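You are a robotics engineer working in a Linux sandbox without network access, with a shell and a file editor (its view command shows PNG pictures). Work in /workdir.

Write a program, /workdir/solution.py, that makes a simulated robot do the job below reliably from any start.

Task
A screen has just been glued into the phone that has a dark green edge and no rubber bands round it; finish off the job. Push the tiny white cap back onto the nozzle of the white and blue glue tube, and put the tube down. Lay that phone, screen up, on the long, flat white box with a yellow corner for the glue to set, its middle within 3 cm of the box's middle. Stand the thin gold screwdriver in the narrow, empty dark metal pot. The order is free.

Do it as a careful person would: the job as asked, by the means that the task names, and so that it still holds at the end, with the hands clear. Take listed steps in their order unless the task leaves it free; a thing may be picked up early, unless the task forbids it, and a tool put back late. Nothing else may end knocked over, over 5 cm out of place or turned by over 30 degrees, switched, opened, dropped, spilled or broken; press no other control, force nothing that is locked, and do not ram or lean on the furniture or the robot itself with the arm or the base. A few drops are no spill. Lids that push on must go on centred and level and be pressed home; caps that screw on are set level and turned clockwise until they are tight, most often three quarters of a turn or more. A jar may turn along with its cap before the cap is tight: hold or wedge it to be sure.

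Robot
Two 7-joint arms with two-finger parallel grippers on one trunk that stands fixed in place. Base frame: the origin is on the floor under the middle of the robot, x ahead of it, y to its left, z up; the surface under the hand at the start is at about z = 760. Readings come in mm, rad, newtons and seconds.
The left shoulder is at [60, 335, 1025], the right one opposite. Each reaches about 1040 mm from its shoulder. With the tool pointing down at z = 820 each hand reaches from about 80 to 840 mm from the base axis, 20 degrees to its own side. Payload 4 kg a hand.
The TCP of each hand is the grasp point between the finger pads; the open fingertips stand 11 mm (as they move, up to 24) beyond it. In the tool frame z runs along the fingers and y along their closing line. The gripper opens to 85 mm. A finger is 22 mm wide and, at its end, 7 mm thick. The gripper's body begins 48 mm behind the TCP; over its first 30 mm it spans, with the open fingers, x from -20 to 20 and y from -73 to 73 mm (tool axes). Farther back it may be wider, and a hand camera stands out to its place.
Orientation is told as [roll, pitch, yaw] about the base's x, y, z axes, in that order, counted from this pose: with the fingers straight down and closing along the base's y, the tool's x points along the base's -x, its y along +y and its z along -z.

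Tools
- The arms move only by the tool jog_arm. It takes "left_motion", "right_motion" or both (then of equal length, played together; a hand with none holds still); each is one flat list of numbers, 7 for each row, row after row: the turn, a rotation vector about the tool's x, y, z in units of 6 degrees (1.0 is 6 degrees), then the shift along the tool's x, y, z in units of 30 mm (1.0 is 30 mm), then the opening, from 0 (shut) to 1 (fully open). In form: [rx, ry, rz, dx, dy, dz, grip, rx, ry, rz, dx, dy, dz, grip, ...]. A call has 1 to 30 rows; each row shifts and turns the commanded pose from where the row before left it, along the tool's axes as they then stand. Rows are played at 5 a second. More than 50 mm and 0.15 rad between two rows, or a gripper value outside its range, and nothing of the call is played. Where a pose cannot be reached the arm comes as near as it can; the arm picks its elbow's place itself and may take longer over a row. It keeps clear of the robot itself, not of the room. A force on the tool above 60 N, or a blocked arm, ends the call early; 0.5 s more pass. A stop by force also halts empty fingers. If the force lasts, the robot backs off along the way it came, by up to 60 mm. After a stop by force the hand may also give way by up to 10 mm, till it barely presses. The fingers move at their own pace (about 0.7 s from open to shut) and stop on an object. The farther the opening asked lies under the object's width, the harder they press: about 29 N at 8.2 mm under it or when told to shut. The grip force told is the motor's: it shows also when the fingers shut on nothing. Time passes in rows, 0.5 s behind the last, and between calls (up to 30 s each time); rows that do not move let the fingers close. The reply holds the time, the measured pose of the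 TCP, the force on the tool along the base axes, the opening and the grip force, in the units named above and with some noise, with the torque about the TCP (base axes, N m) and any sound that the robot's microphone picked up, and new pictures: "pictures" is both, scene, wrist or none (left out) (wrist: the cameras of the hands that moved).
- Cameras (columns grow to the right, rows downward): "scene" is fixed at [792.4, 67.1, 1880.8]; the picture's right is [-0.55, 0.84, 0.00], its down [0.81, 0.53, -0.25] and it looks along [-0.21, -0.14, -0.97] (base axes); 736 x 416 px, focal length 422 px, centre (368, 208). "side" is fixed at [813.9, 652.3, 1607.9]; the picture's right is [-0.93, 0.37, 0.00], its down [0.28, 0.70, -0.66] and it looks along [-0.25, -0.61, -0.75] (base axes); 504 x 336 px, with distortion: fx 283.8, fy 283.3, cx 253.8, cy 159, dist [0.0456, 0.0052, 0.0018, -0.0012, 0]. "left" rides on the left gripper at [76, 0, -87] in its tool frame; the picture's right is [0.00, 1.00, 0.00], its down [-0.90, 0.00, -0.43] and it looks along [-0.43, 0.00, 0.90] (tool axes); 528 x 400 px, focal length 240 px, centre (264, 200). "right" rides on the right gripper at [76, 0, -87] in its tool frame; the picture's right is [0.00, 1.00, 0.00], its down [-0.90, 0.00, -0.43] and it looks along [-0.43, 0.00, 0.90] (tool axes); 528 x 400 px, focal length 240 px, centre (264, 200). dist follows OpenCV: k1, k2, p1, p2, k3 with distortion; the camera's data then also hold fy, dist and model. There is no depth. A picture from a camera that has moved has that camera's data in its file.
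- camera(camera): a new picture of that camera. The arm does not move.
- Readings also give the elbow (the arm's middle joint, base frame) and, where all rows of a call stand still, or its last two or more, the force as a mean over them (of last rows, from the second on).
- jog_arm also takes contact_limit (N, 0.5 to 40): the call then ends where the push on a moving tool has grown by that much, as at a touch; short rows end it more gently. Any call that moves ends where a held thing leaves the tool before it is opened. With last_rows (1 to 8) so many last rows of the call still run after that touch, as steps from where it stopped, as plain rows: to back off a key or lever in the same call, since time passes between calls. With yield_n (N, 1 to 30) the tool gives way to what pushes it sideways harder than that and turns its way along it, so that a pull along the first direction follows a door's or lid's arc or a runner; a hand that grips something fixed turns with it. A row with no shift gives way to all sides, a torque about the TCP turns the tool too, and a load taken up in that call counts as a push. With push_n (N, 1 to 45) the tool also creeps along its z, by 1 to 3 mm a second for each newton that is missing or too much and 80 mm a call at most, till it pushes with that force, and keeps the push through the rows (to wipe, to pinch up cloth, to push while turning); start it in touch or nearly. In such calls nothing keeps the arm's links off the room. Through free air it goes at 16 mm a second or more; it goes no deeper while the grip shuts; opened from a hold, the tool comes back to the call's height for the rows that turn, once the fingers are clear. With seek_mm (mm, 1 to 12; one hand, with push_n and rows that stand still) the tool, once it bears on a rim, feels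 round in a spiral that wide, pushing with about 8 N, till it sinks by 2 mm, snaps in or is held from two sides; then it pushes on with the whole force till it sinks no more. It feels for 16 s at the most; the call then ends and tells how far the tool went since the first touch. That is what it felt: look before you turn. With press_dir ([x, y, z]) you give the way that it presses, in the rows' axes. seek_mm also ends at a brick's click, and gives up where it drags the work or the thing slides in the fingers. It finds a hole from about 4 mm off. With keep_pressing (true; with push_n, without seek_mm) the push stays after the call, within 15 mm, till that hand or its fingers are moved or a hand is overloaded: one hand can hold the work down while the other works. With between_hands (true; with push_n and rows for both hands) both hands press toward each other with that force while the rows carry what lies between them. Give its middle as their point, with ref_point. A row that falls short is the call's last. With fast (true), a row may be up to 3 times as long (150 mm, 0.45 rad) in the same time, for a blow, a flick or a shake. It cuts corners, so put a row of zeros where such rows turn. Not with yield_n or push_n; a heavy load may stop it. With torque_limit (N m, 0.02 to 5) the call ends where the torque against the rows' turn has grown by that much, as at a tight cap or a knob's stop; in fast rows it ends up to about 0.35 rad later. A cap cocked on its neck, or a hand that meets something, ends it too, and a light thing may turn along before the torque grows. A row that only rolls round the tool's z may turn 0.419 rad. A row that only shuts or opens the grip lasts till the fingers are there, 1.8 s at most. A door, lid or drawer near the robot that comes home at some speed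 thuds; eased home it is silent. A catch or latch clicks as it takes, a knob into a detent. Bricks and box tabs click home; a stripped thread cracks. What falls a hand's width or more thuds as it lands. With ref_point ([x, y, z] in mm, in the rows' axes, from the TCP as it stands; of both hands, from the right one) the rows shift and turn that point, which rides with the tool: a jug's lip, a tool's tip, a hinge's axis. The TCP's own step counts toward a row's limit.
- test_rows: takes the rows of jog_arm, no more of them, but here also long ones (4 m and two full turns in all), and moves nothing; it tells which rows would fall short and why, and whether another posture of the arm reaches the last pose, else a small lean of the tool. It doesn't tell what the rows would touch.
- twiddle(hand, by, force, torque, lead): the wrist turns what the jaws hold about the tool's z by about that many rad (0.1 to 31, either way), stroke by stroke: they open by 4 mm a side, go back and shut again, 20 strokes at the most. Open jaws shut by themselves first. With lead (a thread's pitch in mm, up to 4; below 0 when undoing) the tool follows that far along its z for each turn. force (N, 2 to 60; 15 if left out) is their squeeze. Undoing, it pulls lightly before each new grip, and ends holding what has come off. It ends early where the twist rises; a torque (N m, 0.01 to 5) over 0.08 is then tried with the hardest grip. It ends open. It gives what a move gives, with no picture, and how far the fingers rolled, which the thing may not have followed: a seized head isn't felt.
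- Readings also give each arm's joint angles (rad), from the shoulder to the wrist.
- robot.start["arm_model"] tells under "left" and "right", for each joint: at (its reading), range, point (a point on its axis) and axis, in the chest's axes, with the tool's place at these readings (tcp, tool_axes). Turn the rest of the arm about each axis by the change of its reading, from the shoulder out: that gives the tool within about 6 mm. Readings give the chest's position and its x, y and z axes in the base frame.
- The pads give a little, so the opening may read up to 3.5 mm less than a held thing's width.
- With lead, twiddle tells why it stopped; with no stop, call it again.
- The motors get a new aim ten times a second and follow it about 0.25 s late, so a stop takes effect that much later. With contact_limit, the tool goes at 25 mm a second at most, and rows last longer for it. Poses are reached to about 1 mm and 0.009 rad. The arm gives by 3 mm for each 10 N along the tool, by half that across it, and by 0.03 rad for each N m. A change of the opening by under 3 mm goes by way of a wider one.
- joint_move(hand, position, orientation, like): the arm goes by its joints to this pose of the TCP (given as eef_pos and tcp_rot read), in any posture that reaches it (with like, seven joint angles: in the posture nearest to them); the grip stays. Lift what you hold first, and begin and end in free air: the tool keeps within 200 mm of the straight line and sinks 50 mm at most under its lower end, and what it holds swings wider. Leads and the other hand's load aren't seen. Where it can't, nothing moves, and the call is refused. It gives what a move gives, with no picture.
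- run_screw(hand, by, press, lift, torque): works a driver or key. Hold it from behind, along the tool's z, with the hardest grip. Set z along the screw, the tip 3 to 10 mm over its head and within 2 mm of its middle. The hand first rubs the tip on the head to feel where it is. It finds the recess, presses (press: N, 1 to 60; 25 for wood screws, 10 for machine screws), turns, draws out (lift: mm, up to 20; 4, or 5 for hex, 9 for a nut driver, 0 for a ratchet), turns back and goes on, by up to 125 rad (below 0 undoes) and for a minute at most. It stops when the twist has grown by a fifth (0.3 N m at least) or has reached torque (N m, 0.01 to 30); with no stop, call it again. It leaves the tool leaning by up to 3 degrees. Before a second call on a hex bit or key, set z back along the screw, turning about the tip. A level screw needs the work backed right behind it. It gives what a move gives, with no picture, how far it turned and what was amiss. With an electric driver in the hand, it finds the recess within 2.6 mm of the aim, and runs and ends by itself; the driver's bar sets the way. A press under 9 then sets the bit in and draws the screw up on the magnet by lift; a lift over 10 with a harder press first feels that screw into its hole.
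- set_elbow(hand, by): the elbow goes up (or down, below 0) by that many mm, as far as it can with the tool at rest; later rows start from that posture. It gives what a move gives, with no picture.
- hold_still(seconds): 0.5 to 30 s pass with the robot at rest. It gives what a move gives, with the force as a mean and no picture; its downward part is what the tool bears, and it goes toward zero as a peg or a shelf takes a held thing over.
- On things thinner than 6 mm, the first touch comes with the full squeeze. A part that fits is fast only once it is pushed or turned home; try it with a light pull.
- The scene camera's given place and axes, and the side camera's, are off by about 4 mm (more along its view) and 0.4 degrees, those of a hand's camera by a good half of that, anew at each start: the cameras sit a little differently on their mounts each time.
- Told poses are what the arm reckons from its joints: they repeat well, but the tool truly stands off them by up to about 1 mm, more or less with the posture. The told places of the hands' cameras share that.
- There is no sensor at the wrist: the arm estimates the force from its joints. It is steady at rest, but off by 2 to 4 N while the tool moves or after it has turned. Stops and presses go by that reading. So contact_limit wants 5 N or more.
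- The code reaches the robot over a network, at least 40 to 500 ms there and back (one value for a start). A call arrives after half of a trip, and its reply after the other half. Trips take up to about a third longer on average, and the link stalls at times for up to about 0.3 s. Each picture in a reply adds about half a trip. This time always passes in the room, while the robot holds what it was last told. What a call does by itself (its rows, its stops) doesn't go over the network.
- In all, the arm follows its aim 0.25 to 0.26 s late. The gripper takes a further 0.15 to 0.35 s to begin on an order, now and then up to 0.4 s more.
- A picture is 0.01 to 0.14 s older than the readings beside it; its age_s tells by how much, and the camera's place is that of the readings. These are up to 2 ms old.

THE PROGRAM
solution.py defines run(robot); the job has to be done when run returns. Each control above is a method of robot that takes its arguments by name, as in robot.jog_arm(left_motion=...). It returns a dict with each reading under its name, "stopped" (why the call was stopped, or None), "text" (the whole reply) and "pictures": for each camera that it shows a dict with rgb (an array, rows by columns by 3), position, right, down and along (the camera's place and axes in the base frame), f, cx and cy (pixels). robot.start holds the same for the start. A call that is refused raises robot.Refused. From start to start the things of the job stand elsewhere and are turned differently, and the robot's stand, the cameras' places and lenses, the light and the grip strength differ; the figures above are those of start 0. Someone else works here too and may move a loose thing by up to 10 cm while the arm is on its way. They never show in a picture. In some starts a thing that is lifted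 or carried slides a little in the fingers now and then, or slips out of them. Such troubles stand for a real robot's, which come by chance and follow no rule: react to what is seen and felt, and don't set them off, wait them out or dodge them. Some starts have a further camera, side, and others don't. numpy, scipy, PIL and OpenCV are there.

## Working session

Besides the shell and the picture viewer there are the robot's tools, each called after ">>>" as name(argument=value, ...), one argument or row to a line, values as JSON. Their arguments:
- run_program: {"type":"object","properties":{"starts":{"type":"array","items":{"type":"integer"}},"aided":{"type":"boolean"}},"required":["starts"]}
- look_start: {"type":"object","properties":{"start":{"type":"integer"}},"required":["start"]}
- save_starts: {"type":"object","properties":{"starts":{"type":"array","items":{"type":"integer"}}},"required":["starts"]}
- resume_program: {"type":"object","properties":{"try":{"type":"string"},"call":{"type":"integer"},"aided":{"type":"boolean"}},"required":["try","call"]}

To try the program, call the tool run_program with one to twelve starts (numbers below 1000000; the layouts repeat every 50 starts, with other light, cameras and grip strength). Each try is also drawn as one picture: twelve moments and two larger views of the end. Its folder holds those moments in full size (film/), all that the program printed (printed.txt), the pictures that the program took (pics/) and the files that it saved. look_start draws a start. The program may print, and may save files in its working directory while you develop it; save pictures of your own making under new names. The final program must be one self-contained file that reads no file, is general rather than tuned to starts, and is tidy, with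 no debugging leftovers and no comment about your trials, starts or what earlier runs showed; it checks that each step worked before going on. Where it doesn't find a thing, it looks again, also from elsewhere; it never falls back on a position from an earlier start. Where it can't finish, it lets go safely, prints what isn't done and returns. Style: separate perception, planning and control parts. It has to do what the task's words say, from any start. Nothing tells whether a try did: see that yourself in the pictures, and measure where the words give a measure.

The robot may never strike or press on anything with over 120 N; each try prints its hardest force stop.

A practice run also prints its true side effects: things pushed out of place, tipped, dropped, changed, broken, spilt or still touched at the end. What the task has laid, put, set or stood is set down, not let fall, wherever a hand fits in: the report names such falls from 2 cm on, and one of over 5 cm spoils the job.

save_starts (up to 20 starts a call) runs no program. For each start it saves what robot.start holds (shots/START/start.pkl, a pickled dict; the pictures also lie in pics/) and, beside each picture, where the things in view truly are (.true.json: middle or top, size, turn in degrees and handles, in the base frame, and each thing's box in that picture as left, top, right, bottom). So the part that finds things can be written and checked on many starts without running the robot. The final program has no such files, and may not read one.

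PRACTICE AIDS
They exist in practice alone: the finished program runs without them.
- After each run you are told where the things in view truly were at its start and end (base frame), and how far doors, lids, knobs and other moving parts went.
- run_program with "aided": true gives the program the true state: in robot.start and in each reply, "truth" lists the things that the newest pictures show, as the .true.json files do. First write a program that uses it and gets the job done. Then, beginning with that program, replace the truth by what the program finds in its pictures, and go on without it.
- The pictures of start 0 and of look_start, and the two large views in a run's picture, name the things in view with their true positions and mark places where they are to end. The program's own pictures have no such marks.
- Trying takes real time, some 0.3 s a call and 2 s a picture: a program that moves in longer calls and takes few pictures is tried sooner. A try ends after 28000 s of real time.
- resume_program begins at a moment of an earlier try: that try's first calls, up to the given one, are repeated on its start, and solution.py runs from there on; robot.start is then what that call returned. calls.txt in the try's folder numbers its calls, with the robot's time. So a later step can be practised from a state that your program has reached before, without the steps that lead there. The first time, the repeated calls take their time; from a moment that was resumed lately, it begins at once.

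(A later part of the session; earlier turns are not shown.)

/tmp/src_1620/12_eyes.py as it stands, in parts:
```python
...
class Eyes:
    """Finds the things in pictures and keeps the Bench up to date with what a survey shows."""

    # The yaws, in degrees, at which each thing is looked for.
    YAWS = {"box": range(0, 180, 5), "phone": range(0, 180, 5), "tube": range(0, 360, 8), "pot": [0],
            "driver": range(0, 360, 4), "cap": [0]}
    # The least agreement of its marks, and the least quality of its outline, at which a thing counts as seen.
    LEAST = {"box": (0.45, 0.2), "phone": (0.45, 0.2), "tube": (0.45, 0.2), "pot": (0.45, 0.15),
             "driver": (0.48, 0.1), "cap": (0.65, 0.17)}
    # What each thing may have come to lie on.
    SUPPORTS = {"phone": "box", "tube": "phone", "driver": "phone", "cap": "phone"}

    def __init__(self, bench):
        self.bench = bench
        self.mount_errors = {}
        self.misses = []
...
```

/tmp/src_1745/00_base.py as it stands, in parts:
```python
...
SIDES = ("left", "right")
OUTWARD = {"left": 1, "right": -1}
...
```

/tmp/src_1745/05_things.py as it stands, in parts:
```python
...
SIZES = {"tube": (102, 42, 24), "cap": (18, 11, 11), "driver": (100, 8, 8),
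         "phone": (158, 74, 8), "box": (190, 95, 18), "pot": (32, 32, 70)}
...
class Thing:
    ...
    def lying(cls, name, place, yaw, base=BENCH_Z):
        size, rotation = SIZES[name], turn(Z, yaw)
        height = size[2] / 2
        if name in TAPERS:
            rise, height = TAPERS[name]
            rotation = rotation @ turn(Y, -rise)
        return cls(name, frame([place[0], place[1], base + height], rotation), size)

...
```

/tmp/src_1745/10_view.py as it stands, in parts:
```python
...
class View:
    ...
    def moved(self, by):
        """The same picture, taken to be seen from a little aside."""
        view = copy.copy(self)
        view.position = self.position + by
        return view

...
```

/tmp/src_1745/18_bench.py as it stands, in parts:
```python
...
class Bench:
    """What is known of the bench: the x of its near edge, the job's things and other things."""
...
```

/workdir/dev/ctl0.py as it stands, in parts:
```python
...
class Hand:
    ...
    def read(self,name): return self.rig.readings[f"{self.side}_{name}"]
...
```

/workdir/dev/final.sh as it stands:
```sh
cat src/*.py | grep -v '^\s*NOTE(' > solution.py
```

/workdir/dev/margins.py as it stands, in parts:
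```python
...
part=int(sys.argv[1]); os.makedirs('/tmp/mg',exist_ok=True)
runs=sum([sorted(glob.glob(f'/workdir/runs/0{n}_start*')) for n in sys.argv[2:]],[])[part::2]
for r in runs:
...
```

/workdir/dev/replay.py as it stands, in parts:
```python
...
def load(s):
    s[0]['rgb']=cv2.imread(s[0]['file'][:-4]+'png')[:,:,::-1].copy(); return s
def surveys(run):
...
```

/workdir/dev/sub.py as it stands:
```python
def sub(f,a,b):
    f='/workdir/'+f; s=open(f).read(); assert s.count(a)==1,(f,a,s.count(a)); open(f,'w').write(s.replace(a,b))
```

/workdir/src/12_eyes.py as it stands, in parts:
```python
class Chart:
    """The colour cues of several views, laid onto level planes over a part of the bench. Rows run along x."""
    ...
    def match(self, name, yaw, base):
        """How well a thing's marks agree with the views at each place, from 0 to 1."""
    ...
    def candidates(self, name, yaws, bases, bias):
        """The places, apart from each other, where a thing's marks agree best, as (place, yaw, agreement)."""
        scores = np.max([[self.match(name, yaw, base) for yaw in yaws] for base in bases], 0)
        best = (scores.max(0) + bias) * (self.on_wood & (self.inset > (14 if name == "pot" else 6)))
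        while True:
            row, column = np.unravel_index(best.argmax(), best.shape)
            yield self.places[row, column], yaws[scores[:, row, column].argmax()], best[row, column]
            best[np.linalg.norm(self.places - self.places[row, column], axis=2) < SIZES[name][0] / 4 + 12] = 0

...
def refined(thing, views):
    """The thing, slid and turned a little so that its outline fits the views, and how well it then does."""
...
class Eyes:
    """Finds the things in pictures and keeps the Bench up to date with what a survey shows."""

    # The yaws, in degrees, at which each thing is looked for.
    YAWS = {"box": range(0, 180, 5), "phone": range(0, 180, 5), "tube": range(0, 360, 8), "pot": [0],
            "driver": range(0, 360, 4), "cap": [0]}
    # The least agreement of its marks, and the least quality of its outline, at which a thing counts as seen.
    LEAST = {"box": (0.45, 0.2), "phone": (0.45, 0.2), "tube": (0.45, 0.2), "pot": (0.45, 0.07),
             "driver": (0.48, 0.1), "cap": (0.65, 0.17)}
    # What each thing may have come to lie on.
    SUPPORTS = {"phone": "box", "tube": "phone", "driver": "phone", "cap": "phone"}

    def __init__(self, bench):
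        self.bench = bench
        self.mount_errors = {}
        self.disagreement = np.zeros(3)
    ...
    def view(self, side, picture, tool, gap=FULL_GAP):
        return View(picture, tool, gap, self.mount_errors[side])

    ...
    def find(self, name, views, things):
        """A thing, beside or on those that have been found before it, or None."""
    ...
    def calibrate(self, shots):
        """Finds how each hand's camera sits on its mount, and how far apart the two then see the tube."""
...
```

View /tmp/a.png

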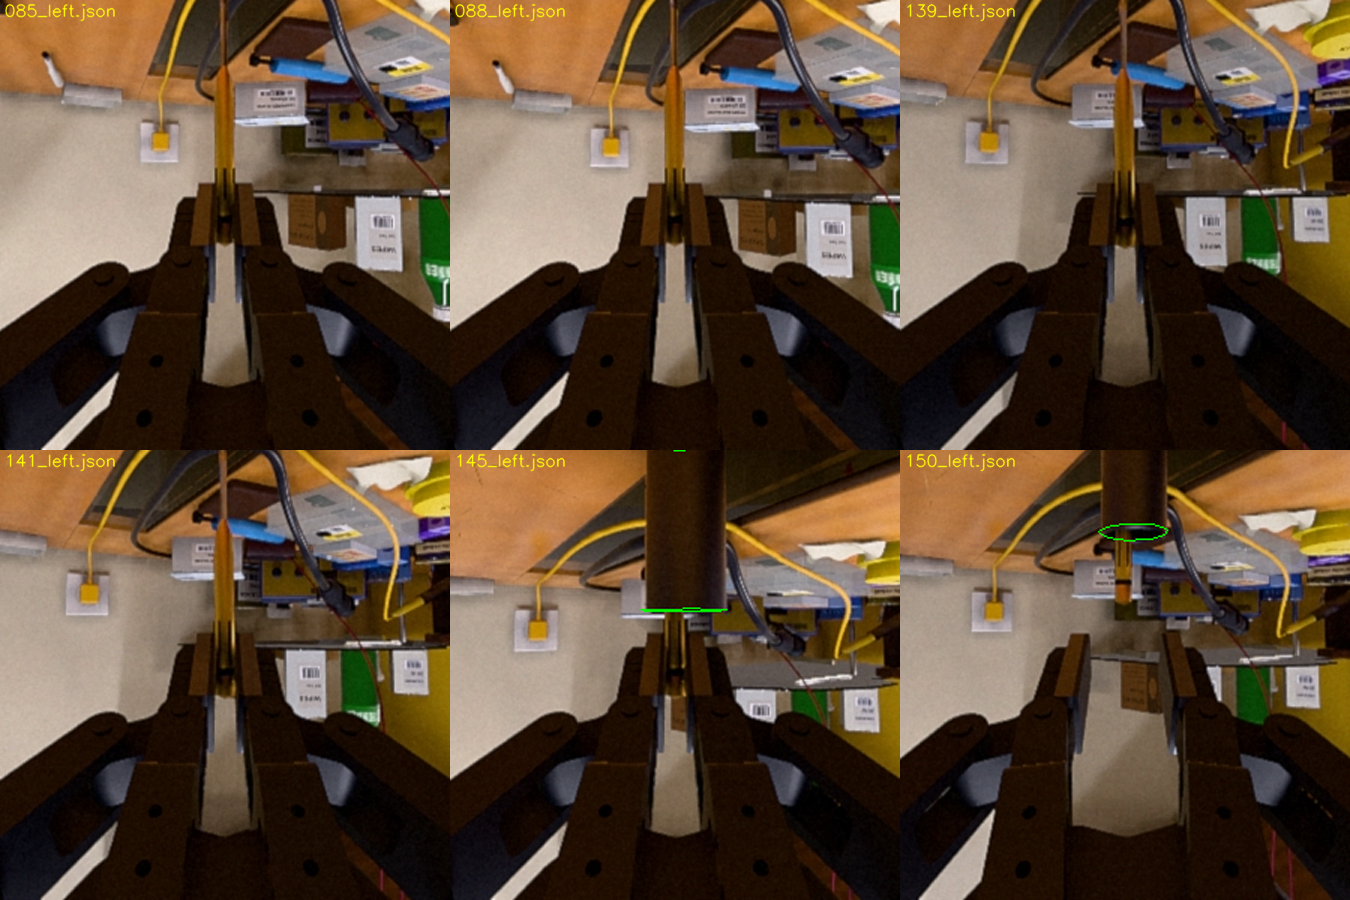

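```bash
cd /workdir && cat > /tmp/c8.py <<'E'
exec(open('/workdir/dev/replay.py').read())
def truth(k):
    T={}
    for f in glob.glob(f"/workdir/shots/{k%50}/pics/*.true.json"):
        for t in json.load(open(f))['things']: T[t['name']]=np.array(t['centre'])
    return T
if __name__=='__main__':
    L=[]
    for k in range(47):
        T=truth(k)
        if 'steel pot' in T: L.append((int(T['steel pot'][0]-(round(T['glue tube'][0]/50)*50-131)),k,int(T['steel pot'][1])))
    print(sorted(L)[:5],sorted(L)[-14:])
    R={f.split('/')[-1][:-4]:pickle.load(open(f,'rb'))[0] for f in glob.glob('/tmp/mg/*.pkl')}
    out=[]
    for r,o in R.items():
        T=truth(int(r.split('start')[1]))
        if 'steel pot' in T and 'pot' in o: out.append((int(T['steel pot'][0]-(round(T['glue tube'][0]/50)*50-131)),r,(o['pot'][3]-T['steel pot'])[:2].round(1).tolist(),round(o['pot'][0],2),round(o['pot'][1],2)))
    for x in sorted(out)[-16:]: print(x)
E
python3 /tmp/c8.py
```

```text
[(20, 10, -342), (22, 33, -232), (24, 19, -106), (27, 43, -396), (34, 37, -237)] [(241, 25, -98), (242, 24, -487), (243, 28, -123), (245, 26, -178), (245, 46, -148), (248, 16, -290), (251, 38, -522), (253, 5, -320), (255, 36, -471), (256, 22, -26), (259, 6, -483), (259, 35, -77), (260, 34, -429), (268, 18, -86)]
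(248, '027_start66', [-0.2, 1.8], 0.95, 0.27)
(248, '031_start116', [1.2, -0.2], 0.94, 0.25)
(251, '039_start38', [-1.0, 3.0], 0.81, 0.33)
(253, '030_start105', [0.2, -0.4], 0.95, 0.29)
(253, '032_start105', [0.0, -0.4], 0.96, 0.29)
(253, '033_start155', [-0.6, 1.9], 0.96, 0.29)
(255, '039_start36', [1.7, -2.1], 0.87, 0.29)
(256, '028_start72', [-0.3, -1.6], 0.95, 0.3)
(256, '038_start122', [-2.1, -1.7], 0.95, 0.29)
(259, '027_start56', [0.2, -0.1], 0.87, 0.27)
(259, '038_start106', [0.5, 0.6], 0.86, 0.28)
(259, '039_start35', [-1.2, -0.2], 0.93, 0.29)
(260, '030_start84', [1.0, 0.1], 0.89, 0.27)
(260, '031_start84', [0.8, 0.2], 0.89, 0.28)
(268, '028_start68', [-11.1, 0.5], 0.71, 0.12)
(268, '031_start118', [-3.5, -5.3], 0.76, 0.17)
```

```bash
cd /workdir && cat > /tmp/c9.py <<'E'
exec(open('/tmp/c8.py').read().split("if __name__")[0])
import inspect
SRC=open('/workdir/src/11_shapes.py').read()+open('/workdir/src/10_view.py').read()+open('/workdir/src/12_eyes.py').read()
def cands(self,name,yaws,bases,bias):
    scores=np.max([[self.match(name,yaw,base) for yaw in yaws] for base in bases],0)
    best=(scores.max(0)+bias)*(self.on_wood&(self.inset>(INSET if name=='pot' else 6)))
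    while True:
        row,column=np.unravel_index(best.argmax(),best.shape)
        yield self.places[row,column],yaws[scores[:,row,column].argmax()],best[row,column]
        best[np.linalg.norm(self.places-self.places[row,column],axis=2)<SIZES[name][0]/4+12]=0
Chart.candidates=cands
for r in sys.argv[1:]:
    SV=surveys('/workdir/runs/'+r); T=truth(int(r.split('start')[1]))['steel pot']; e=Eyes(Bench()); INSET=14; e.calibrate(SV[0])
    for k,s in enumerate(SV[:2]):
        views=[e.view(side,*sh).moved(-OUTWARD[side]*e.disagreement/2) for side in SIDES for sh in s[side]]
        for INSET in(14,6,2):
            NOTES.clear(); p=e.find('pot',views,{})
            print(r,k,'edge',e.bench.near_edge,'inset',INSET,None if p is None else (p.centre-T)[:2].round(1),[((x[1].centre-T)[:2].round().tolist(),round(float(x[2]),2),round(float(x[3]),2)) for x in NOTES if x[0]=='pot'])
        print('    from',[(dx,(f.centre-T)[:2].round(1).tolist(),round(float(q),2)) for dx in(-12,-6,0,6) for f,q in[refined(Thing.lying('pot',T[:2]+[dx,0],0),views)]])
E
export OMP_NUM_THREADS=1 OPENBLAS_NUM_THREADS=1; (python3 /tmp/c9.py 043_start68 031_start118 > /tmp/o0 & python3 /tmp/c9.py 028_start68 031_start84 > /tmp/o1; wait); cat /tmp/o0 /tmp/o1
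```

```text
043_start68 0 edge 567.0 inset 14 [-11.1   0.2] [([-11.0, 0.0], 0.72, 0.12), ([-137.0, 304.0], 0.62, 0.15), ([-137.0, 328.0], 0.62, 0.11)]
043_start68 0 edge 567.0 inset 6 [0. 2.] [([0.0, 2.0], 0.92, 0.27), ([-137.0, 304.0], 0.62, 0.15), ([-137.0, 328.0], 0.62, 0.11)]
043_start68 0 edge 567.0 inset 2 [0.3 2.2] [([0.0, 2.0], 0.95, 0.27), ([-137.0, 304.0], 0.62, 0.15), ([-137.0, 328.0], 0.62, 0.11)]
    from [(-12, [-2.8, -0.3], 0.2), (-6, [0.0, 2.0], 0.27), (0, [0.3, 2.0], 0.27), (6, [0.4, 2.3], 0.27)]
043_start68 1 edge 567.0 inset 14 [-5.7 -3.1] [([-6.0, -3.0], 0.77, 0.17), ([-137.0, 359.0], 0.62, 0.13), ([-137.0, 337.0], 0.62, 0.11)]
043_start68 1 edge 567.0 inset 6 [-0.4  2.3] [([-0.0, 2.0], 0.93, 0.29), ([-137.0, 359.0], 0.62, 0.13), ([-137.0, 337.0], 0.62, 0.11)]
043_start68 1 edge 567.0 inset 2 [-0.5  2.2] [([-0.0, 2.0], 0.94, 0.29), ([-137.0, 359.0], 0.62, 0.13), ([-137.0, 337.0], 0.62, 0.11)]
    from [(-12, [-2.8, 1.2], 0.26), (-6, [-0.4, 2.3], 0.29), (0, [-0.5, 2.3], 0.29), (6, [-0.2, 2.3], 0.29)]
031_start118 0 edge 569.0 inset 14 [-3.5 -5.3] [([-3.0, -5.0], 0.76, 0.17), ([-136.0, 306.0], 0.62, 0.13), ([-137.0, 341.0], 0.62, 0.11)]
031_start118 0 edge 569.0 inset 6 [ 0.7 -2.1] [([1.0, -2.0], 0.94, 0.27), ([-136.0, 306.0], 0.62, 0.13), ([-137.0, 341.0], 0.62, 0.11)]
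031_start118 0 edge 569.0 inset 2 [ 0.7 -2.1] [([1.0, -2.0], 0.95, 0.27), ([-136.0, 306.0], 0.62, 0.13), ([-137.0, 341.0], 0.62, 0.11)]
    from [(-12, [-9.5, -2.6], 0.12), (-6, [0.1, -1.7], 0.27), (0, [1.2, -1.8], 0.27), (6, [1.7, -1.8], 0.27)]
031_start118 1 edge 569.0 inset 14 [-3.2 -5.8] [([-3.0, -6.0], 0.76, 0.18), ([-136.0, 326.0], 0.62, 0.11), ([-136.0, 346.0], 0.62, 0.1)]
031_start118 1 edge 569.0 inset 6 [ 0.6 -1.8] [([1.0, -2.0], 0.94, 0.29), ([-136.0, 326.0], 0.62, 0.11), ([-136.0, 346.0], 0.62, 0.1)]
031_start118 1 edge 569.0 inset 2 [ 0.6 -1.8] [([1.0, -2.0], 0.95, 0.3), ([-136.0, 326.0], 0.62, 0.11), ([-136.0, 346.0], 0.62, 0.1)]
    from [(-12, [-2.9, -5.2], 0.18), (-6, [0.6, -1.5], 0.29), (0, [1.0, -2.0], 0.3), (6, [1.0, -1.5], 0.29)]
028_start68 0 edge 567.0 inset 14 [-11.1   0.5] [([-11.0, 0.0], 0.71, 0.12), ([-137.0, 303.0], 0.62, 0.15), ([-137.0, 348.0], 0.62, 0.13)]
028_start68 0 edge 567.0 inset 6 [0.  1.8] [([0.0, 2.0], 0.92, 0.27), ([-137.0, 303.0], 0.62, 0.15), ([-137.0, 348.0], 0.62, 0.13)]
028_start68 0 edge 567.0 inset 2 [0.4 2.3] [([0.0, 2.0], 0.95, 0.27), ([-137.0, 303.0], 0.62, 0.15), ([-137.0, 348.0], 0.62, 0.13)]
    from [(-12, [-10.1, 0.1], 0.12), (-6, [0.0, 1.8], 0.27), (0, [0.5, 2.0], 0.27), (6, [0.9, 2.3], 0.27)]
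028_start68 1 edge 567.0 inset 14 [-4.9 -2.5] [([-5.0, -2.0], 0.72, 0.16), ([-137.0, 343.0], 0.62, 0.1), ([-137.0, 324.0], 0.62, 0.11)]
028_start68 1 edge 567.0 inset 6 [0.5 2.5] [([0.0, 2.0], 0.91, 0.29), ([-137.0, 343.0], 0.62, 0.1), ([-137.0, 324.0], 0.62, 0.11)]
028_start68 1 edge 567.0 inset 2 [0.8 2.3] [([1.0, 2.0], 0.94, 0.29), ([-137.0, 343.0], 0.62, 0.1), ([-137.0, 324.0], 0.62, 0.11)]
    from [(-12, [-4.1, -2.4], 0.17), (-6, [0.5, 2.5], 0.29), (0, [0.5, 2.5], 0.29), (6, [1.0, 2.3], 0.29)]
031_start84 0 edge 619.0 inset 14 [0.8 0.2] [([1.0, 0.0], 0.89, 0.28), ([-203.0, 513.0], 0.69, 0.2), ([-2.0, -17.0], 0.63, 0.07)]
031_start84 0 edge 619.0 inset 6 [0.8 0.2] [([1.0, 0.0], 0.9, 0.28), ([-203.0, 513.0], 0.69, 0.2), ([4.0, -23.0], 0.65, 0.07)]
031_start84 0 edge 619.0 inset 2 [0.8 0.2] [([1.0, 0.0], 0.9, 0.28), ([-203.0, 513.0], 0.69, 0.2), ([4.0, -23.0], 0.65, 0.07)]
    from [(-12, [-2.9, 1.1], 0.19), (-6, [0.6, 0.5], 0.28), (0, [0.8, 0.2], 0.28), (6, [1.1, 0.2], 0.28)]
031_start84 1 edge 619.0 inset 14 [1.5 0.7] [([1.0, 1.0], 0.89, 0.29), ([-204.0, 549.0], 0.64, 0.21), ([-2.0, -18.0], 0.6, 0.08)]
031_start84 1 edge 619.0 inset 6 [1.9 0.4] [([2.0, 0.0], 0.91, 0.29), ([0.0, -19.0], 0.67, 0.08), ([-204.0, 549.0], 0.64, 0.21)]
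031_start84 1 edge 619.0 inset 2 [1.9 0.4] [([2.0, 0.0], 0.91, 0.29), ([0.0, -19.0], 0.67, 0.08), ([-204.0, 549.0], 0.64, 0.21)]
    from [(-12, [-2.8, 0.8], 0.19), (-6, [1.6, 0.4], 0.29), (0, [1.9, 0.4], 0.29), (6, [1.7, 0.7], 0.29)]
```

```bash
cd /workdir && python3 - <<'E'
exec(open('dev/sub.py').read())
import glob
f=[f for f in glob.glob('src/*.py') if '14 if name == "pot" else 6' in open(f).read()][0]
sub(f,'(self.inset > (14 if name == "pot" else 6))','(self.inset > 6)')
sub('src/12_eyes.py','"pot": (0.45, 0.07)','"pot": (0.45, 0.15)')
E
rm -rf /tmp/mg_old; mv /tmp/mg /tmp/mg_old
export OMP_NUM_THREADS=1 OPENBLAS_NUM_THREADS=1; for p in 0 1; do nohup python3 dev/margins.py $p 39 38 31 33 27 28 30 32 > /tmp/mg$p.txt 2>&1 & done; sleep 565; python3 /tmp/mg.py | grep -v -E "^(box|phone|tube)$" | sed -n '1p;11,40p'; cat /tmp/mg0.txt /tmp/mg1.txt; pgrep -f margins.py | wc -l
```

```text
82 missing []
pot
   agreement  med 0.87 worst ['0.75 032.61', '0.75 027.61', '0.75 027.62', '0.76 031.111']
   quality    med 0.35 worst ['0.25 031.116', '0.27 028.76', '0.27 027.66', '0.27 027.56']
   rival/true med 0.00 worst ['0.20 039.38', '0.20 031.110', '0.19 031.112', '0.18 038.106']
driver
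   agreement  med 0.75 worst ['0.61 030.104', '0.61 033.130', '0.62 027.62', '0.64 030.100']
   quality    med 0.24 worst ['0.18 028.76', '0.19 028.71', '0.19 030.103', '0.19 032.71']
   rival/true med 0.00 worst ['0.23 030.103', '0.20 031.84', '0.20 030.84', '0.17 031.111']
cap
   agreement  med 0.91 worst ['0.76 039.46', '0.77 031.117', '0.79 039.35', '0.80 039.41']
   quality    med 0.32 worst ['0.24 028.76', '0.25 030.103', '0.26 028.71', '0.27 032.71']
   rival/true med 0.04 worst ['0.64 028.70', '0.45 030.103', '0.38 038.122', '0.35 031.116']
lying caps []
tube 82 error old/new rms [1.8 1.8] max [3.6 3.6] 038.127
phone 82 error old/new rms [1.7 1.7] max [3.6 3.6] 038.127
box 82 error old/new rms [1.9 1.9] max [4.3 4.3] 038.127
driver 82 error old/new rms [2.2 2.2] max [6.2 6.2] 032.73
pot 82 error old/new rms [2.3 1.8] max [11.2  3.4] 027.59
cap 52 error old/new rms [1.6 1.6] max [3.1 3.1] 028.70
no align [] quality [(0.39, '027.65'), (0.39, '039.38'), (0.4, '028.77'), (0.4, '030.80')] size [(8.1, '031.108'), (8.3, '038.127'), (8.6, '039.41'), (9.6, '031.113')] tube err [(5.4, '027.65'), (6.2, '031.113')]
0
```

```bash
cd /workdir && sh dev/final.sh && cp solution.py dev/solution_044.py && cp -r src /tmp/src_1830; awk 'length>120' solution.py | wc -l; grep -c -E "NOTE|open\(|truth" solution.py; diff dev/solution_043.py solution.py; ls runs | sed 's/.*start//' | sort -n | uniq | tr '\n' ' '
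```

```text
0
0
496c496
<         best = (scores.max(0) + bias) * (self.on_wood & (self.inset > (14 if name == "pot" else 6)))
---
>         best = (scores.max(0) + bias) * (self.on_wood & (self.inset > 6))
639c639
<     LEAST = {"box": (0.45, 0.2), "phone": (0.45, 0.2), "tube": (0.45, 0.2), "pot": (0.45, 0.07),
---
>     LEAST = {"box": (0.45, 0.2), "phone": (0.45, 0.2), "tube": (0.45, 0.2), "pot": (0.45, 0.15),
0 1 2 3 4 5 6 7 8 9 10 11 12 13 14 15 16 17 18 19 20 21 22 23 24 25 26 27 28 29 30 31 32 33 34 35 36 37 38 39 40 41 42 43 44 45 46 50 51 52 53 54 55 56 57 58 59 60 61 62 63 64 65 66 67 68 69 70 71 72 73 74 75 76 77 78 79 80 81 82 83 84 100 101 102 103 104 105 106 107 108 109 110 111 112 113 114 115 116 117 118 119 120 121 122 123 124 125 126 127 128 130 150 154 155 156 159 165 171 
```

>>> run_program(
  starts=[85,86,87,88,89,90,91,92,93,47,48,49],
  aided=false,
)

```text
start 85: the program ran to its end; ended at 286 s after 129 calls; force stops 0; side effects: none; picture: runs/044_start85/film.png
truly, at the start (base frame, mm): glue tube middle [650.0, -61.0, 768.0], turned -90.0 degrees; green phone middle [725.0, 110.0, 764.0], turned -90.0 degrees; screen box middle [593.0, 500.0, 769.0], turned 167.0 degrees; pentalobe screwdriver middle [698.0, -148.0, 764.0], turned -100.0 degrees; steel pot middle [778.0, -77.0, 795.0], turned -35.0 degrees; glue cap middle [630.0, -150.0, 769.0], turned -90.0 degrees; watch display middle [620.0, -280.0, 764.0], turned -90.0 degrees
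truly, at the end (base frame, mm): glue tube middle [651.0, -59.0, 768.0], turned -92.0 degrees; green phone middle [593.0, 500.0, 782.0], turned -13.0 degrees; screen box middle [593.0, 500.0, 769.0], turned 167.0 degrees; pentalobe screwdriver middle [779.0, -76.0, 814.0], turned 177.0 degrees; steel pot middle [778.0, -77.0, 795.0], turned -35.0 degrees; board brush middle [650.0, -500.0, 766.0], turned 0.0 degrees; watch display middle [620.0, -280.0, 764.0], turned -90.0 degrees; camera parts box middle [700.0, -625.0, 772.0], turned -10.0 degrees
truly, parts that move: solder sucker plunger slides from 0 (shut) to 24 (open) mm: -0 at the start, -0 to -0 on the way, -0 at the end; parts box lid turns from 0 (shut) to 110 (open) degrees: -0 at the start, -0 to -0 on the way, -0 at the end
Trying again: the phone is not where it was.
The job is done.

start 86: the program ran to its end; ended at 284 s after 130 calls; force stops 0; side effects: none; picture: runs/044_start86/film.png
truly, at the start (base frame, mm): glue tube middle [649.0, -161.0, 768.0], turned -90.0 degrees; green phone middle [645.0, 36.0, 764.0], turned -90.0 degrees; screen box middle [599.0, 293.0, 769.0], turned 137.0 degrees; pentalobe screwdriver middle [527.0, -210.0, 764.0], turned -85.0 degrees; steel pot middle [774.0, -471.0, 795.0], turned -124.0 degrees; watch display middle [620.0, -380.0, 764.0], turned -90.0 degrees; glue cap middle [630.0, -250.0, 769.0], turned -90.0 degrees; board brush middle [650.0, -600.0, 766.0], turned 0.0 degrees
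truly, at the end (base frame, mm): glue tube middle [652.0, -162.0, 768.0], turned -91.0 degrees; green phone middle [600.0, 293.0, 782.0], turned 137.0 degrees; screen box middle [599.0, 293.0, 769.0], turned 137.0 degrees; pentalobe screwdriver middle [777.0, -475.0, 813.0], turned -69.0 degrees; steel pot middle [774.0, -471.0, 795.0], turned -124.0 degrees; watch display middle [620.0, -380.0, 764.0], turned -90.0 degrees; board brush middle [650.0, -600.0, 766.0], turned 0.0 degrees; glue cap middle [592.0, -162.0, 774.0], turned -94.0 degrees; battery booster middle [660.0, 765.0, 807.0], turned -90.0 degrees; connector board middle [703.0, -710.0, 766.0], turned -6.0 degrees
truly, parts that move: booster volt dial turns from 0 (shut) to 270 (open) degrees: 0 at the start, 0 to 0 on the way, 0 at the end; solder sucker plunger slides from 0 (shut) to 24 (open) mm: -0 at the start, -0 to -0 on the way, -0 at the end; booster power button slides from 0 (shut) to 2 (open) mm: -0 at the start, -0 to -0 on the way, -0 at the end
Trying again: the phone is not in the fingers.
The job is done.

start 87: the program ran to its end; ended at 308 s after 146 calls; force stops 0; side effects: none; picture: runs/044_start87/film.png
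truly, at the start (base frame, mm): glue tube middle [700.0, -161.0, 768.0], turned -90.0 degrees; green phone middle [718.0, 34.0, 764.0], turned -90.0 degrees; screen box middle [665.0, 230.0, 769.0], turned 104.0 degrees; pentalobe screwdriver middle [660.0, -299.0, 764.0], turned 172.0 degrees; steel pot middle [603.0, -237.0, 795.0], turned 120.0 degrees
truly, at the end (base frame, mm): glue tube middle [700.0, -161.0, 768.0], turned -94.0 degrees; green phone middle [666.0, 227.0, 782.0], turned -76.0 degrees; screen box middle [665.0, 230.0, 769.0], turned 104.0 degrees; pentalobe screwdriver middle [606.0, -241.0, 813.0], turned -42.0 degrees; steel pot middle [603.0, -237.0, 795.0], turned 120.0 degrees; watch display middle [670.0, -380.0, 764.0], turned -90.0 degrees; board brush middle [700.0, -599.0, 766.0], turned 0.0 degrees; glue cap middle [640.0, -156.0, 774.0], turned -97.0 degrees
truly, parts that move: booster volt dial turns from 0 (shut) to 270 (open) degrees: 0 at the start, 0 to 0 on the way, 0 at the end; solder sucker plunger slides from 0 (shut) to 24 (open) mm: -0 at the start, -0 to -0 on the way, -0 at the end; booster power button slides from 0 (shut) to 2 (open) mm: -0 at the start, -0 to -0 on the way, -0 at the end
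Trying again: the phone is not in the fingers.
The job is done.

start 88: the program ran to its end; ended at 425 s after 188 calls; force stops 0; side effects: none; picture: runs/044_start88/film.png
truly, at the start (base frame, mm): glue tube middle [699.0, -161.0, 768.0], turned -90.0 degrees; green phone middle [816.0, -77.0, 764.0], turned -90.0 degrees; screen box middle [784.0, 97.0, 769.0], turned -176.0 degrees; pentalobe screwdriver middle [612.0, 104.0, 764.0], turned 35.0 degrees; steel pot middle [820.0, -522.0, 795.0], turned 45.0 degrees
truly, at the end (base frame, mm): glue tube middle [699.0, -161.0, 768.0], turned -91.0 degrees; green phone middle [787.0, 96.0, 782.0], turned 4.0 degrees; screen box middle [784.0, 97.0, 769.0], turned -176.0 degrees; pentalobe screwdriver middle [822.0, -528.0, 813.0], turned -83.0 degrees; steel pot middle [820.0, -522.0, 795.0], turned 45.0 degrees; watch display middle [670.0, -380.0, 764.0], turned -90.0 degrees; board brush middle [700.0, -600.0, 766.0], turned 0.0 degrees; glue cap middle [639.0, -161.0, 774.0], turned -94.0 degrees; booster volt dial middle [615.0, 739.0, 778.0], turned to 0.0 degrees (shut 0.0, open 270.0)
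truly, parts that move: booster volt dial turns from 0 (shut) to 270 (open) degrees: 0 at the start, 0 to 0 on the way, 0 at the end; solder sucker plunger slides from 0 (shut) to 24 (open) mm: -0 at the start, -0 to -0 on the way, -0 at the end
Trying again: the phone is not where it was.
Trying again: the phone is not in the fingers.
The job is done.

start 89: the program ran to its end; ended at 338 s after 159 calls; force stops 0; side effects: none; picture: runs/044_start89/film.png
truly, at the start (base frame, mm): glue tube middle [750.0, -61.0, 768.0], turned -90.0 degrees; green phone middle [867.0, 15.0, 764.0], turned -90.0 degrees; screen box middle [758.0, 437.0, 769.0], turned 159.0 degrees; pentalobe screwdriver middle [654.0, -84.0, 764.0], turned 88.0 degrees; steel pot middle [680.0, -399.0, 795.0], turned 159.0 degrees; watch display middle [720.0, -280.0, 764.0], turned -90.0 degrees; glue cap middle [730.0, -150.0, 769.0], turned -90.0 degrees
truly, at the end (base frame, mm): glue tube middle [750.0, -60.0, 768.0], turned -92.0 degrees; green phone middle [758.0, 438.0, 782.0], turned -22.0 degrees; screen box middle [758.0, 437.0, 769.0], turned 159.0 degrees; pentalobe screwdriver middle [681.0, -405.0, 813.0], turned -89.0 degrees; steel pot middle [680.0, -399.0, 795.0], turned 159.0 degrees; watch display middle [720.0, -280.0, 764.0], turned -90.0 degrees; board brush middle [750.0, -500.0, 766.0], turned 0.0 degrees
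truly, parts that move: solder sucker plunger slides from 0 (shut) to 24 (open) mm: -0 at the start, -0 to -0 on the way, -0 at the end; parts box lid turns from 0 (shut) to 110 (open) degrees: -0 at the start, -0 to -0 on the way, -0 at the end
Trying again: the phone is not where it was.
The job is done.

start 90: the program ran to its end; ended at 285 s after 118 calls; force stops 0; side effects: none; picture: runs/044_start90/film.png
truly, at the start (base frame, mm): glue tube middle [649.0, -111.0, 768.0], turned -90.0 degrees; green phone middle [621.0, 104.0, 764.0], turned -90.0 degrees; screen box middle [650.0, 463.0, 769.0], turned -105.0 degrees; pentalobe screwdriver middle [745.0, -20.0, 764.0], turned 56.0 degrees; steel pot middle [678.0, -257.0, 795.0], turned -104.0 degrees
truly, at the end (base frame, mm): glue tube middle [648.0, -110.0, 768.0], turned -91.0 degrees; green phone middle [649.0, 462.0, 782.0], turned -104.0 degrees; screen box middle [650.0, 463.0, 769.0], turned -105.0 degrees; pentalobe screwdriver middle [675.0, -257.0, 814.0], turned -156.0 degrees; steel pot middle [678.0, -257.0, 795.0], turned -104.0 degrees; watch display middle [620.0, -330.0, 764.0], turned -90.0 degrees; board brush middle [650.0, -550.0, 766.0], turned 0.0 degrees; connector board middle [703.0, -660.0, 766.0], turned -6.0 degrees; glue cap middle [588.0, -110.0, 774.0], turned 178.0 degrees; camera parts box middle [700.0, -675.0, 772.0], turned -10.0 degrees; camera module middle [697.0, -691.0, 767.0], turned -14.0 degrees; booster volt dial middle [565.0, 789.0, 778.0], turned to 0.0 degrees (shut 0.0, open 270.0)
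truly, parts that move: booster volt dial turns from 0 (shut) to 270 (open) degrees: 0 at the start, 0 to 0 on the way, 0 at the end; solder sucker plunger slides from 0 (shut) to 24 (open) mm: -0 at the start, -0 to -0 on the way, -0 at the end; parts box lid turns from 0 (shut) to 110 (open) degrees: -0 at the start, -0 to -0 on the way, -0 at the end
The job is done.

start 91: the program ran to its end; ended at 1780 s after 682 calls; force stops 0; side effects: glue tube on the floor; glue tube/cap on the floor; glue tube was pushed out of place; glue tube was dropped, not set down; picture: runs/044_start91/film.png
truly, at the start (base frame, mm): glue tube middle [650.0, -61.0, 768.0], turned -90.0 degrees; green phone middle [764.0, 68.0, 764.0], turned -90.0 degrees; screen box middle [686.0, 344.0, 769.0], turned 102.0 degrees; pentalobe screwdriver middle [586.0, 26.0, 764.0], turned -34.0 degrees; steel pot middle [727.0, -394.0, 795.0], turned 43.0 degrees; watch display middle [620.0, -280.0, 764.0], turned -90.0 degrees; glue cap middle [630.0, -150.0, 769.0], turned -90.0 degrees
truly, at the end (base frame, mm): glue tube middle [976.0, 441.0, 8.0], turned 65.0 degrees; green phone middle [688.0, 345.0, 782.0], turned -78.0 degrees; screen box middle [686.0, 344.0, 769.0], turned 102.0 degrees; pentalobe screwdriver middle [729.0, -397.0, 814.0], turned 71.0 degrees; steel pot middle [727.0, -394.0, 795.0], turned 43.0 degrees; board brush middle [650.0, -499.0, 766.0], turned 0.0 degrees; watch display middle [620.0, -280.0, 764.0], turned -90.0 degrees; connector board middle [703.0, -609.0, 766.0], turned -6.0 degrees; camera parts box middle [700.0, -625.0, 772.0], turned -10.0 degrees; camera module middle [697.0, -641.0, 767.0], turned -14.0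 degrees
truly, parts that move: solder sucker plunger slides from 0 (shut) to 24 (open) mm: -0 at the start, -0 to -0 on the way, -0 at the end
Trying again: the tube is not in the fingers.
Trying again: the tube was not found.
Trying again: the tube was not found.
Trying again: the phone is not where it was.
Trying again: the tube was not found.
Trying again: the tube was not found.
Trying again: the tube was not found.
Trying again: the tube was not found.
Trying again: the tube was not found.
Trying again: the tube was not found.
Trying again: the tube was not found.
Trying again: the tube was not found.
Trying again: the tube was not found.
Not done: the cap is not on the tube.

start 92: the program ran to its end; ended at 227 s after 105 calls; force stops 0; side effects: none; picture: runs/044_start92/film.png
truly, at the start (base frame, mm): glue tube middle [750.0, -61.0, 768.0], turned -90.0 degrees; green phone middle [652.0, 84.0, 764.0], turned -90.0 degrees; screen box middle [813.0, 337.0, 769.0], turned -23.0 degrees; pentalobe screwdriver middle [857.0, 9.0, 764.0], turned 120.0 degrees; steel pot middle [854.0, -237.0, 795.0], turned 16.0 degrees; watch display middle [720.0, -280.0, 764.0], turned -90.0 degrees; glue cap middle [730.0, -150.0, 769.0], turned -90.0 degrees
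truly, at the end (base frame, mm): glue tube middle [750.0, -62.0, 768.0], turned -91.0 degrees; green phone middle [815.0, 337.0, 782.0], turned 157.0 degrees; screen box middle [813.0, 337.0, 769.0], turned -23.0 degrees; pentalobe screwdriver middle [849.0, -238.0, 813.0], turned 164.0 degrees; steel pot middle [854.0, -237.0, 795.0], turned 16.0 degrees; watch display middle [720.0, -280.0, 764.0], turned -90.0 degrees; board brush middle [750.0, -499.0, 766.0], turned 0.0 degrees
truly, parts that move: solder sucker plunger slides from 0 (shut) to 24 (open) mm: -0 at the start, -0 to -0 on the way, -0 at the end; parts box lid turns from 0 (shut) to 110 (open) degrees: -0 at the start, -0 to -0 on the way, -0 at the end; booster volt dial turns from 0 (shut) to 270 (open) degrees: 0 at the start, 0 to 0 on the way, 0 at the end
The job is done.

start 93: the program ran to its end; ended at 338 s after 155 calls; force stops 0; side effects: none; picture: runs/044_start93/film.png
truly, at the start (base frame, mm): glue tube middle [699.0, -161.0, 768.0], turned -90.0 degrees; green phone middle [603.0, 16.0, 764.0], turned -90.0 degrees; screen box middle [770.0, 207.0, 769.0], turned -140.0 degrees; pentalobe screwdriver middle [784.0, 11.0, 764.0], turned -107.0 degrees; steel pot middle [596.0, -396.0, 795.0], turned -83.0 degrees; watch display middle [670.0, -380.0, 764.0], turned -90.0 degrees; glue cap middle [680.0, -250.0, 769.0], turned -90.0 degrees
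truly, at the end (base frame, mm): glue tube middle [700.0, -157.0, 768.0], turned -94.0 degrees; green phone middle [771.0, 206.0, 782.0], turned -141.0 degrees; screen box middle [770.0, 207.0, 769.0], turned -140.0 degrees; pentalobe screwdriver middle [595.0, -395.0, 814.0], turned -90.0 degrees; steel pot middle [596.0, -396.0, 795.0], turned -83.0 degrees; watch display middle [670.0, -380.0, 764.0], turned -90.0 degrees; board brush middle [700.0, -600.0, 766.0], turned 0.0 degrees; glue cap middle [641.0, -152.0, 774.0], turned -96.0 degrees; booster volt dial middle [615.0, 739.0, 778.0], turned to 0.0 degrees (shut 0.0, open 270.0)
truly, parts that move: booster volt dial turns from 0 (shut) to 270 (open) degrees: 0 at the start, 0 to 0 on the way, 0 at the end; solder sucker plunger slides from 0 (shut) to 24 (open) mm: -0 at the start, -0 to -0 on the way, -0 at the end
Trying again: the phone is not where it was.
Trying again: the phone is not in the fingers.
The job is done.

start 47: the program ran to its end; ended at 344 s after 140 calls; force stops 0; side effects: none; picture: runs/044_start47/film.png
truly, at the start (base frame, mm): glue tube middle [749.0, -111.0, 768.0], turned -90.0 degrees; green phone middle [793.0, 119.0, 764.0], turned -90.0 degrees; screen box middle [827.0, 315.0, 769.0], turned 31.0 degrees; pentalobe screwdriver middle [820.0, -13.0, 764.0], turned -4.0 degrees; steel pot middle [664.0, -220.0, 795.0], turned -37.0 degrees
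truly, at the end (base frame, mm): glue tube middle [749.0, -111.0, 768.0], turned -91.0 degrees; green phone middle [827.0, 313.0, 782.0], turned 31.0 degrees; screen box middle [827.0, 315.0, 769.0], turned 31.0 degrees; pentalobe screwdriver middle [668.0, -225.0, 813.0], turned -35.0 degrees; steel pot middle [664.0, -220.0, 795.0], turned -37.0 degrees; watch display middle [720.0, -330.0, 764.0], turned -90.0 degrees; board brush middle [750.0, -550.0, 766.0], turned 0.0 degrees
truly, parts that move: solder sucker plunger slides from 0 (shut) to 24 (open) mm: -0 at the start, -0 to -0 on the way, -0 at the end; booster volt dial turns from 0 (shut) to 270 (open) degrees: 0 at the start, 0 to 0 on the way, 0 at the end
The job is done.

start 48: the program ran to its end; ended at 444 s after 197 calls; force stops 0; side effects: none; picture: runs/044_start48/film.png
truly, at the start (base frame, mm): glue tube middle [699.0, -111.0, 768.0], turned -90.0 degrees; green phone middle [816.0, 75.0, 764.0], turned -90.0 degrees; screen box middle [661.0, 323.0, 769.0], turned -31.0 degrees; pentalobe screwdriver middle [577.0, -92.0, 764.0], turned -95.0 degrees; steel pot middle [691.0, -272.0, 795.0], turned -136.0 degrees; watch display middle [670.0, -330.0, 764.0], turned -90.0 degrees; glue cap middle [680.0, -200.0, 769.0], turned -90.0 degrees
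truly, at the end (base frame, mm): glue tube middle [699.0, -111.0, 768.0], turned -92.0 degrees; green phone middle [659.0, 323.0, 782.0], turned -31.0 degrees; screen box middle [661.0, 323.0, 769.0], turned -31.0 degrees; pentalobe screwdriver middle [691.0, -266.0, 814.0], turned 65.0 degrees; steel pot middle [691.0, -272.0, 795.0], turned -136.0 degrees; watch display middle [670.0, -330.0, 764.0], turned -90.0 degrees; board brush middle [700.0, -550.0, 766.0], turned 0.0 degrees; glue cap middle [640.0, -109.0, 774.0], turned 109.0 degrees
truly, parts that move: solder sucker plunger slides from 0 (shut) to 24 (open) mm: -0 at the start, -0 to -0 on the way, -0 at the end; booster volt dial turns from 0 (shut) to 270 (open) degrees: 0 at the start, 0 to 0 on the way, 0 at the end
Trying again: the phone is not where it was.
Trying again: the phone is not in the fingers.
Trying again: the phone is not in the fingers.
The job is done.

start 49: the program ran to its end; ended at 371 s after 178 calls; force stops 0; side effects: none; picture: runs/044_start49/film.png
truly, at the start (base frame, mm): glue tube middle [649.0, -111.0, 768.0], turned -90.0 degrees; green phone middle [750.0, 42.0, 764.0], turned -90.0 degrees; screen box middle [592.0, 199.0, 769.0], turned 85.0 degrees; pentalobe screwdriver middle [548.0, -286.0, 764.0], turned -52.0 degrees; steel pot middle [754.0, -204.0, 795.0], turned -84.0 degrees; glue cap middle [630.0, -200.0, 769.0], turned -90.0 degrees; watch display middle [620.0, -330.0, 764.0], turned -90.0 degrees
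truly, at the end (base frame, mm): glue tube middle [649.0, -110.0, 768.0], turned -91.0 degrees; green phone middle [592.0, 200.0, 782.0], turned -96.0 degrees; screen box middle [592.0, 199.0, 769.0], turned 85.0 degrees; pentalobe screwdriver middle [749.0, -206.0, 813.0], turned -163.0 degrees; steel pot middle [754.0, -204.0, 795.0], turned -84.0 degrees; watch display middle [620.0, -330.0, 764.0], turned -90.0 degrees; board brush middle [650.0, -550.0, 766.0], turned 0.0 degrees; glue cap middle [589.0, -110.0, 774.0], turned -94.0 degrees; connector board middle [703.0, -660.0, 766.0], turned -6.0 degrees; camera parts box middle [700.0, -675.0, 772.0], turned -10.0 degrees; camera module middle [697.0, -691.0, 767.0], turned -14.0 degrees
truly, parts that move: solder sucker plunger slides from 0 (shut) to 24 (open) mm: -0 at the start, -0 to -0 on the way, -0 at the end; booster volt dial turns from 0 (shut) to 270 (open) degrees: 0 at the start, 0 to 0 on the way, 0 at the end
Trying again: the screwdriver did not go down into the pot.
Trying again: the fingers did not close on the driver.
The job is done.
```

```bash
cd /workdir; cmp solution.py dev/solution_044.py && echo same; ls runs | tail -15; cat runs/044_start91/printed.txt; cat runs/044_start91/calls.txt | head -150
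```

```text
same
043_start44
043_start68
043_start70
044_start47
044_start48
044_start49
044_start85
044_start86
044_start87
044_start88
044_start89
044_start90
044_start91
044_start92
044_start93
Trying again: the tube is not in the fingers.
Trying again: the tube was not found.
Trying again: the tube was not found.
Trying again: the phone is not where it was.
Trying again: the tube was not found.
Trying again: the tube was not found.
Trying again: the tube was not found.
Trying again: the tube was not found.
Trying again: the tube was not found.
Trying again: the tube was not found.
Trying again: the tube was not found.
Trying again: the tube was not found.
Trying again: the tube was not found.
Not done: the cap is not on the tube.
1 6.9 s joint_move
2 13.9 s joint_move
3 14.1 s camera
4 17.2 s jog_arm
5 17.3 s camera
6 19.6 s jog_arm
7 19.7 s camera
8 22.3 s jog_arm
9 22.5 s camera
10 24.6 s jog_arm
11 27.3 s joint_move
12 30.3 s jog_arm
13 30.4 s camera
14 32.7 s jog_arm
15 32.8 s camera
16 35.4 s jog_arm
17 35.5 s camera
18 37.6 s jog_arm
19 40.4 s joint_move
20 59.1 s jog_arm
21 59.2 s camera
22 60.9 s jog_arm
23 61.0 s camera
24 63.4 s jog_arm
25 65.8 s jog_arm
26 67.8 s jog_arm
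27 72.0 s jog_arm
28 75.7 s jog_arm
29 76.8 s hold_still
30 76.9 s camera
31 78.7 s jog_arm
32 78.8 s camera
33 81.2 s jog_arm
34 83.0 s jog_arm
35 85.0 s jog_arm
36 87.5 s jog_arm
37 89.9 s jog_arm
38 94.6 s set_elbow
39 97.0 s jog_arm
40 97.1 s camera
41 97.3 s camera
42 99.5 s jog_arm
43 101.2 s jog_arm
44 106.5 s jog_arm
45 108.2 s jog_arm
46 110.8 s jog_arm
47 113.8 s jog_arm
48 117.0 s jog_arm
49 119.1 s jog_arm
50 122.5 s joint_move
51 127.0 s jog_arm
52 128.1 s hold_still
53 130.1 s jog_arm
54 133.0 s jog_arm
55 133.1 s camera
56 135.4 s jog_arm
57 135.5 s camera
58 138.1 s jog_arm
59 138.2 s camera
60 140.1 s jog_arm
61 143.9 s joint_move
62 146.7 s jog_arm
63 146.8 s camera
64 149.1 s jog_arm
65 149.2 s camera
66 151.7 s jog_arm
67 151.8 s camera
68 153.7 s jog_arm
69 156.6 s joint_move
70 169.9 s jog_arm
71 170.0 s camera
72 172.3 s jog_arm
73 172.4 s camera
74 174.8 s jog_arm
75 174.9 s camera
76 177.2 s jog_arm
77 180.7 s jog_arm
78 180.8 s camera
79 183.1 s jog_arm
80 183.2 s camera
81 185.6 s jog_arm
82 185.8 s camera
83 188.1 s jog_arm
84 203.6 s jog_arm
85 203.7 s camera
86 206.8 s jog_arm
87 206.9 s camera
88 209.6 s jog_arm
89 209.7 s camera
90 211.6 s jog_arm
91 221.9 s joint_move
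92 224.9 s jog_arm
93 225.0 s camera
94 228.2 s jog_arm
95 228.4 s camera
96 231.0 s jog_arm
97 231.1 s camera
98 233.0 s jog_arm
99 242.6 s joint_move
100 258.9 s jog_arm
101 259.0 s camera
102 261.3 s jog_arm
103 261.4 s camera
104 264.0 s jog_arm
105 264.1 s camera
106 266.2 s jog_arm
107 269.2 s jog_arm
108 269.3 s camera
109 271.6 s jog_arm
110 271.7 s camera
111 274.3 s jog_arm
112 274.4 s camera
113 276.6 s jog_arm
114 290.0 s jog_arm
115 290.1 s camera
116 292.4 s jog_arm
117 292.6 s camera
118 295.1 s jog_arm
119 295.2 s camera
120 297.1 s jog_arm
121 301.1 s joint_move
122 303.9 s jog_arm
123 304.0 s camera
124 306.3 s jog_arm
125 306.4 s camera
126 309.0 s jog_arm
127 309.1 s camera
128 311.0 s jog_arm
129 314.9 s joint_move
130 331.5 s jog_arm
131 331.6 s camera
132 333.9 s jog_arm
133 334.0 s camera
134 336.4 s jog_arm
135 336.5 s camera
136 338.8 s jog_arm
137 342.3 s jog_arm
138 342.4 s camera
139 344.7 s jog_arm
140 344.8 s camera
141 347.2 s jog_arm
142 347.3 s camera
143 349.6 s jog_arm
144 367.2 s jog_arm
145 367.3 s camera
146 370.6 s jog_arm
147 370.7 s camera
148 373.3 s jog_arm
149 373.4 s camera
150 375.3 s jog_arm
```

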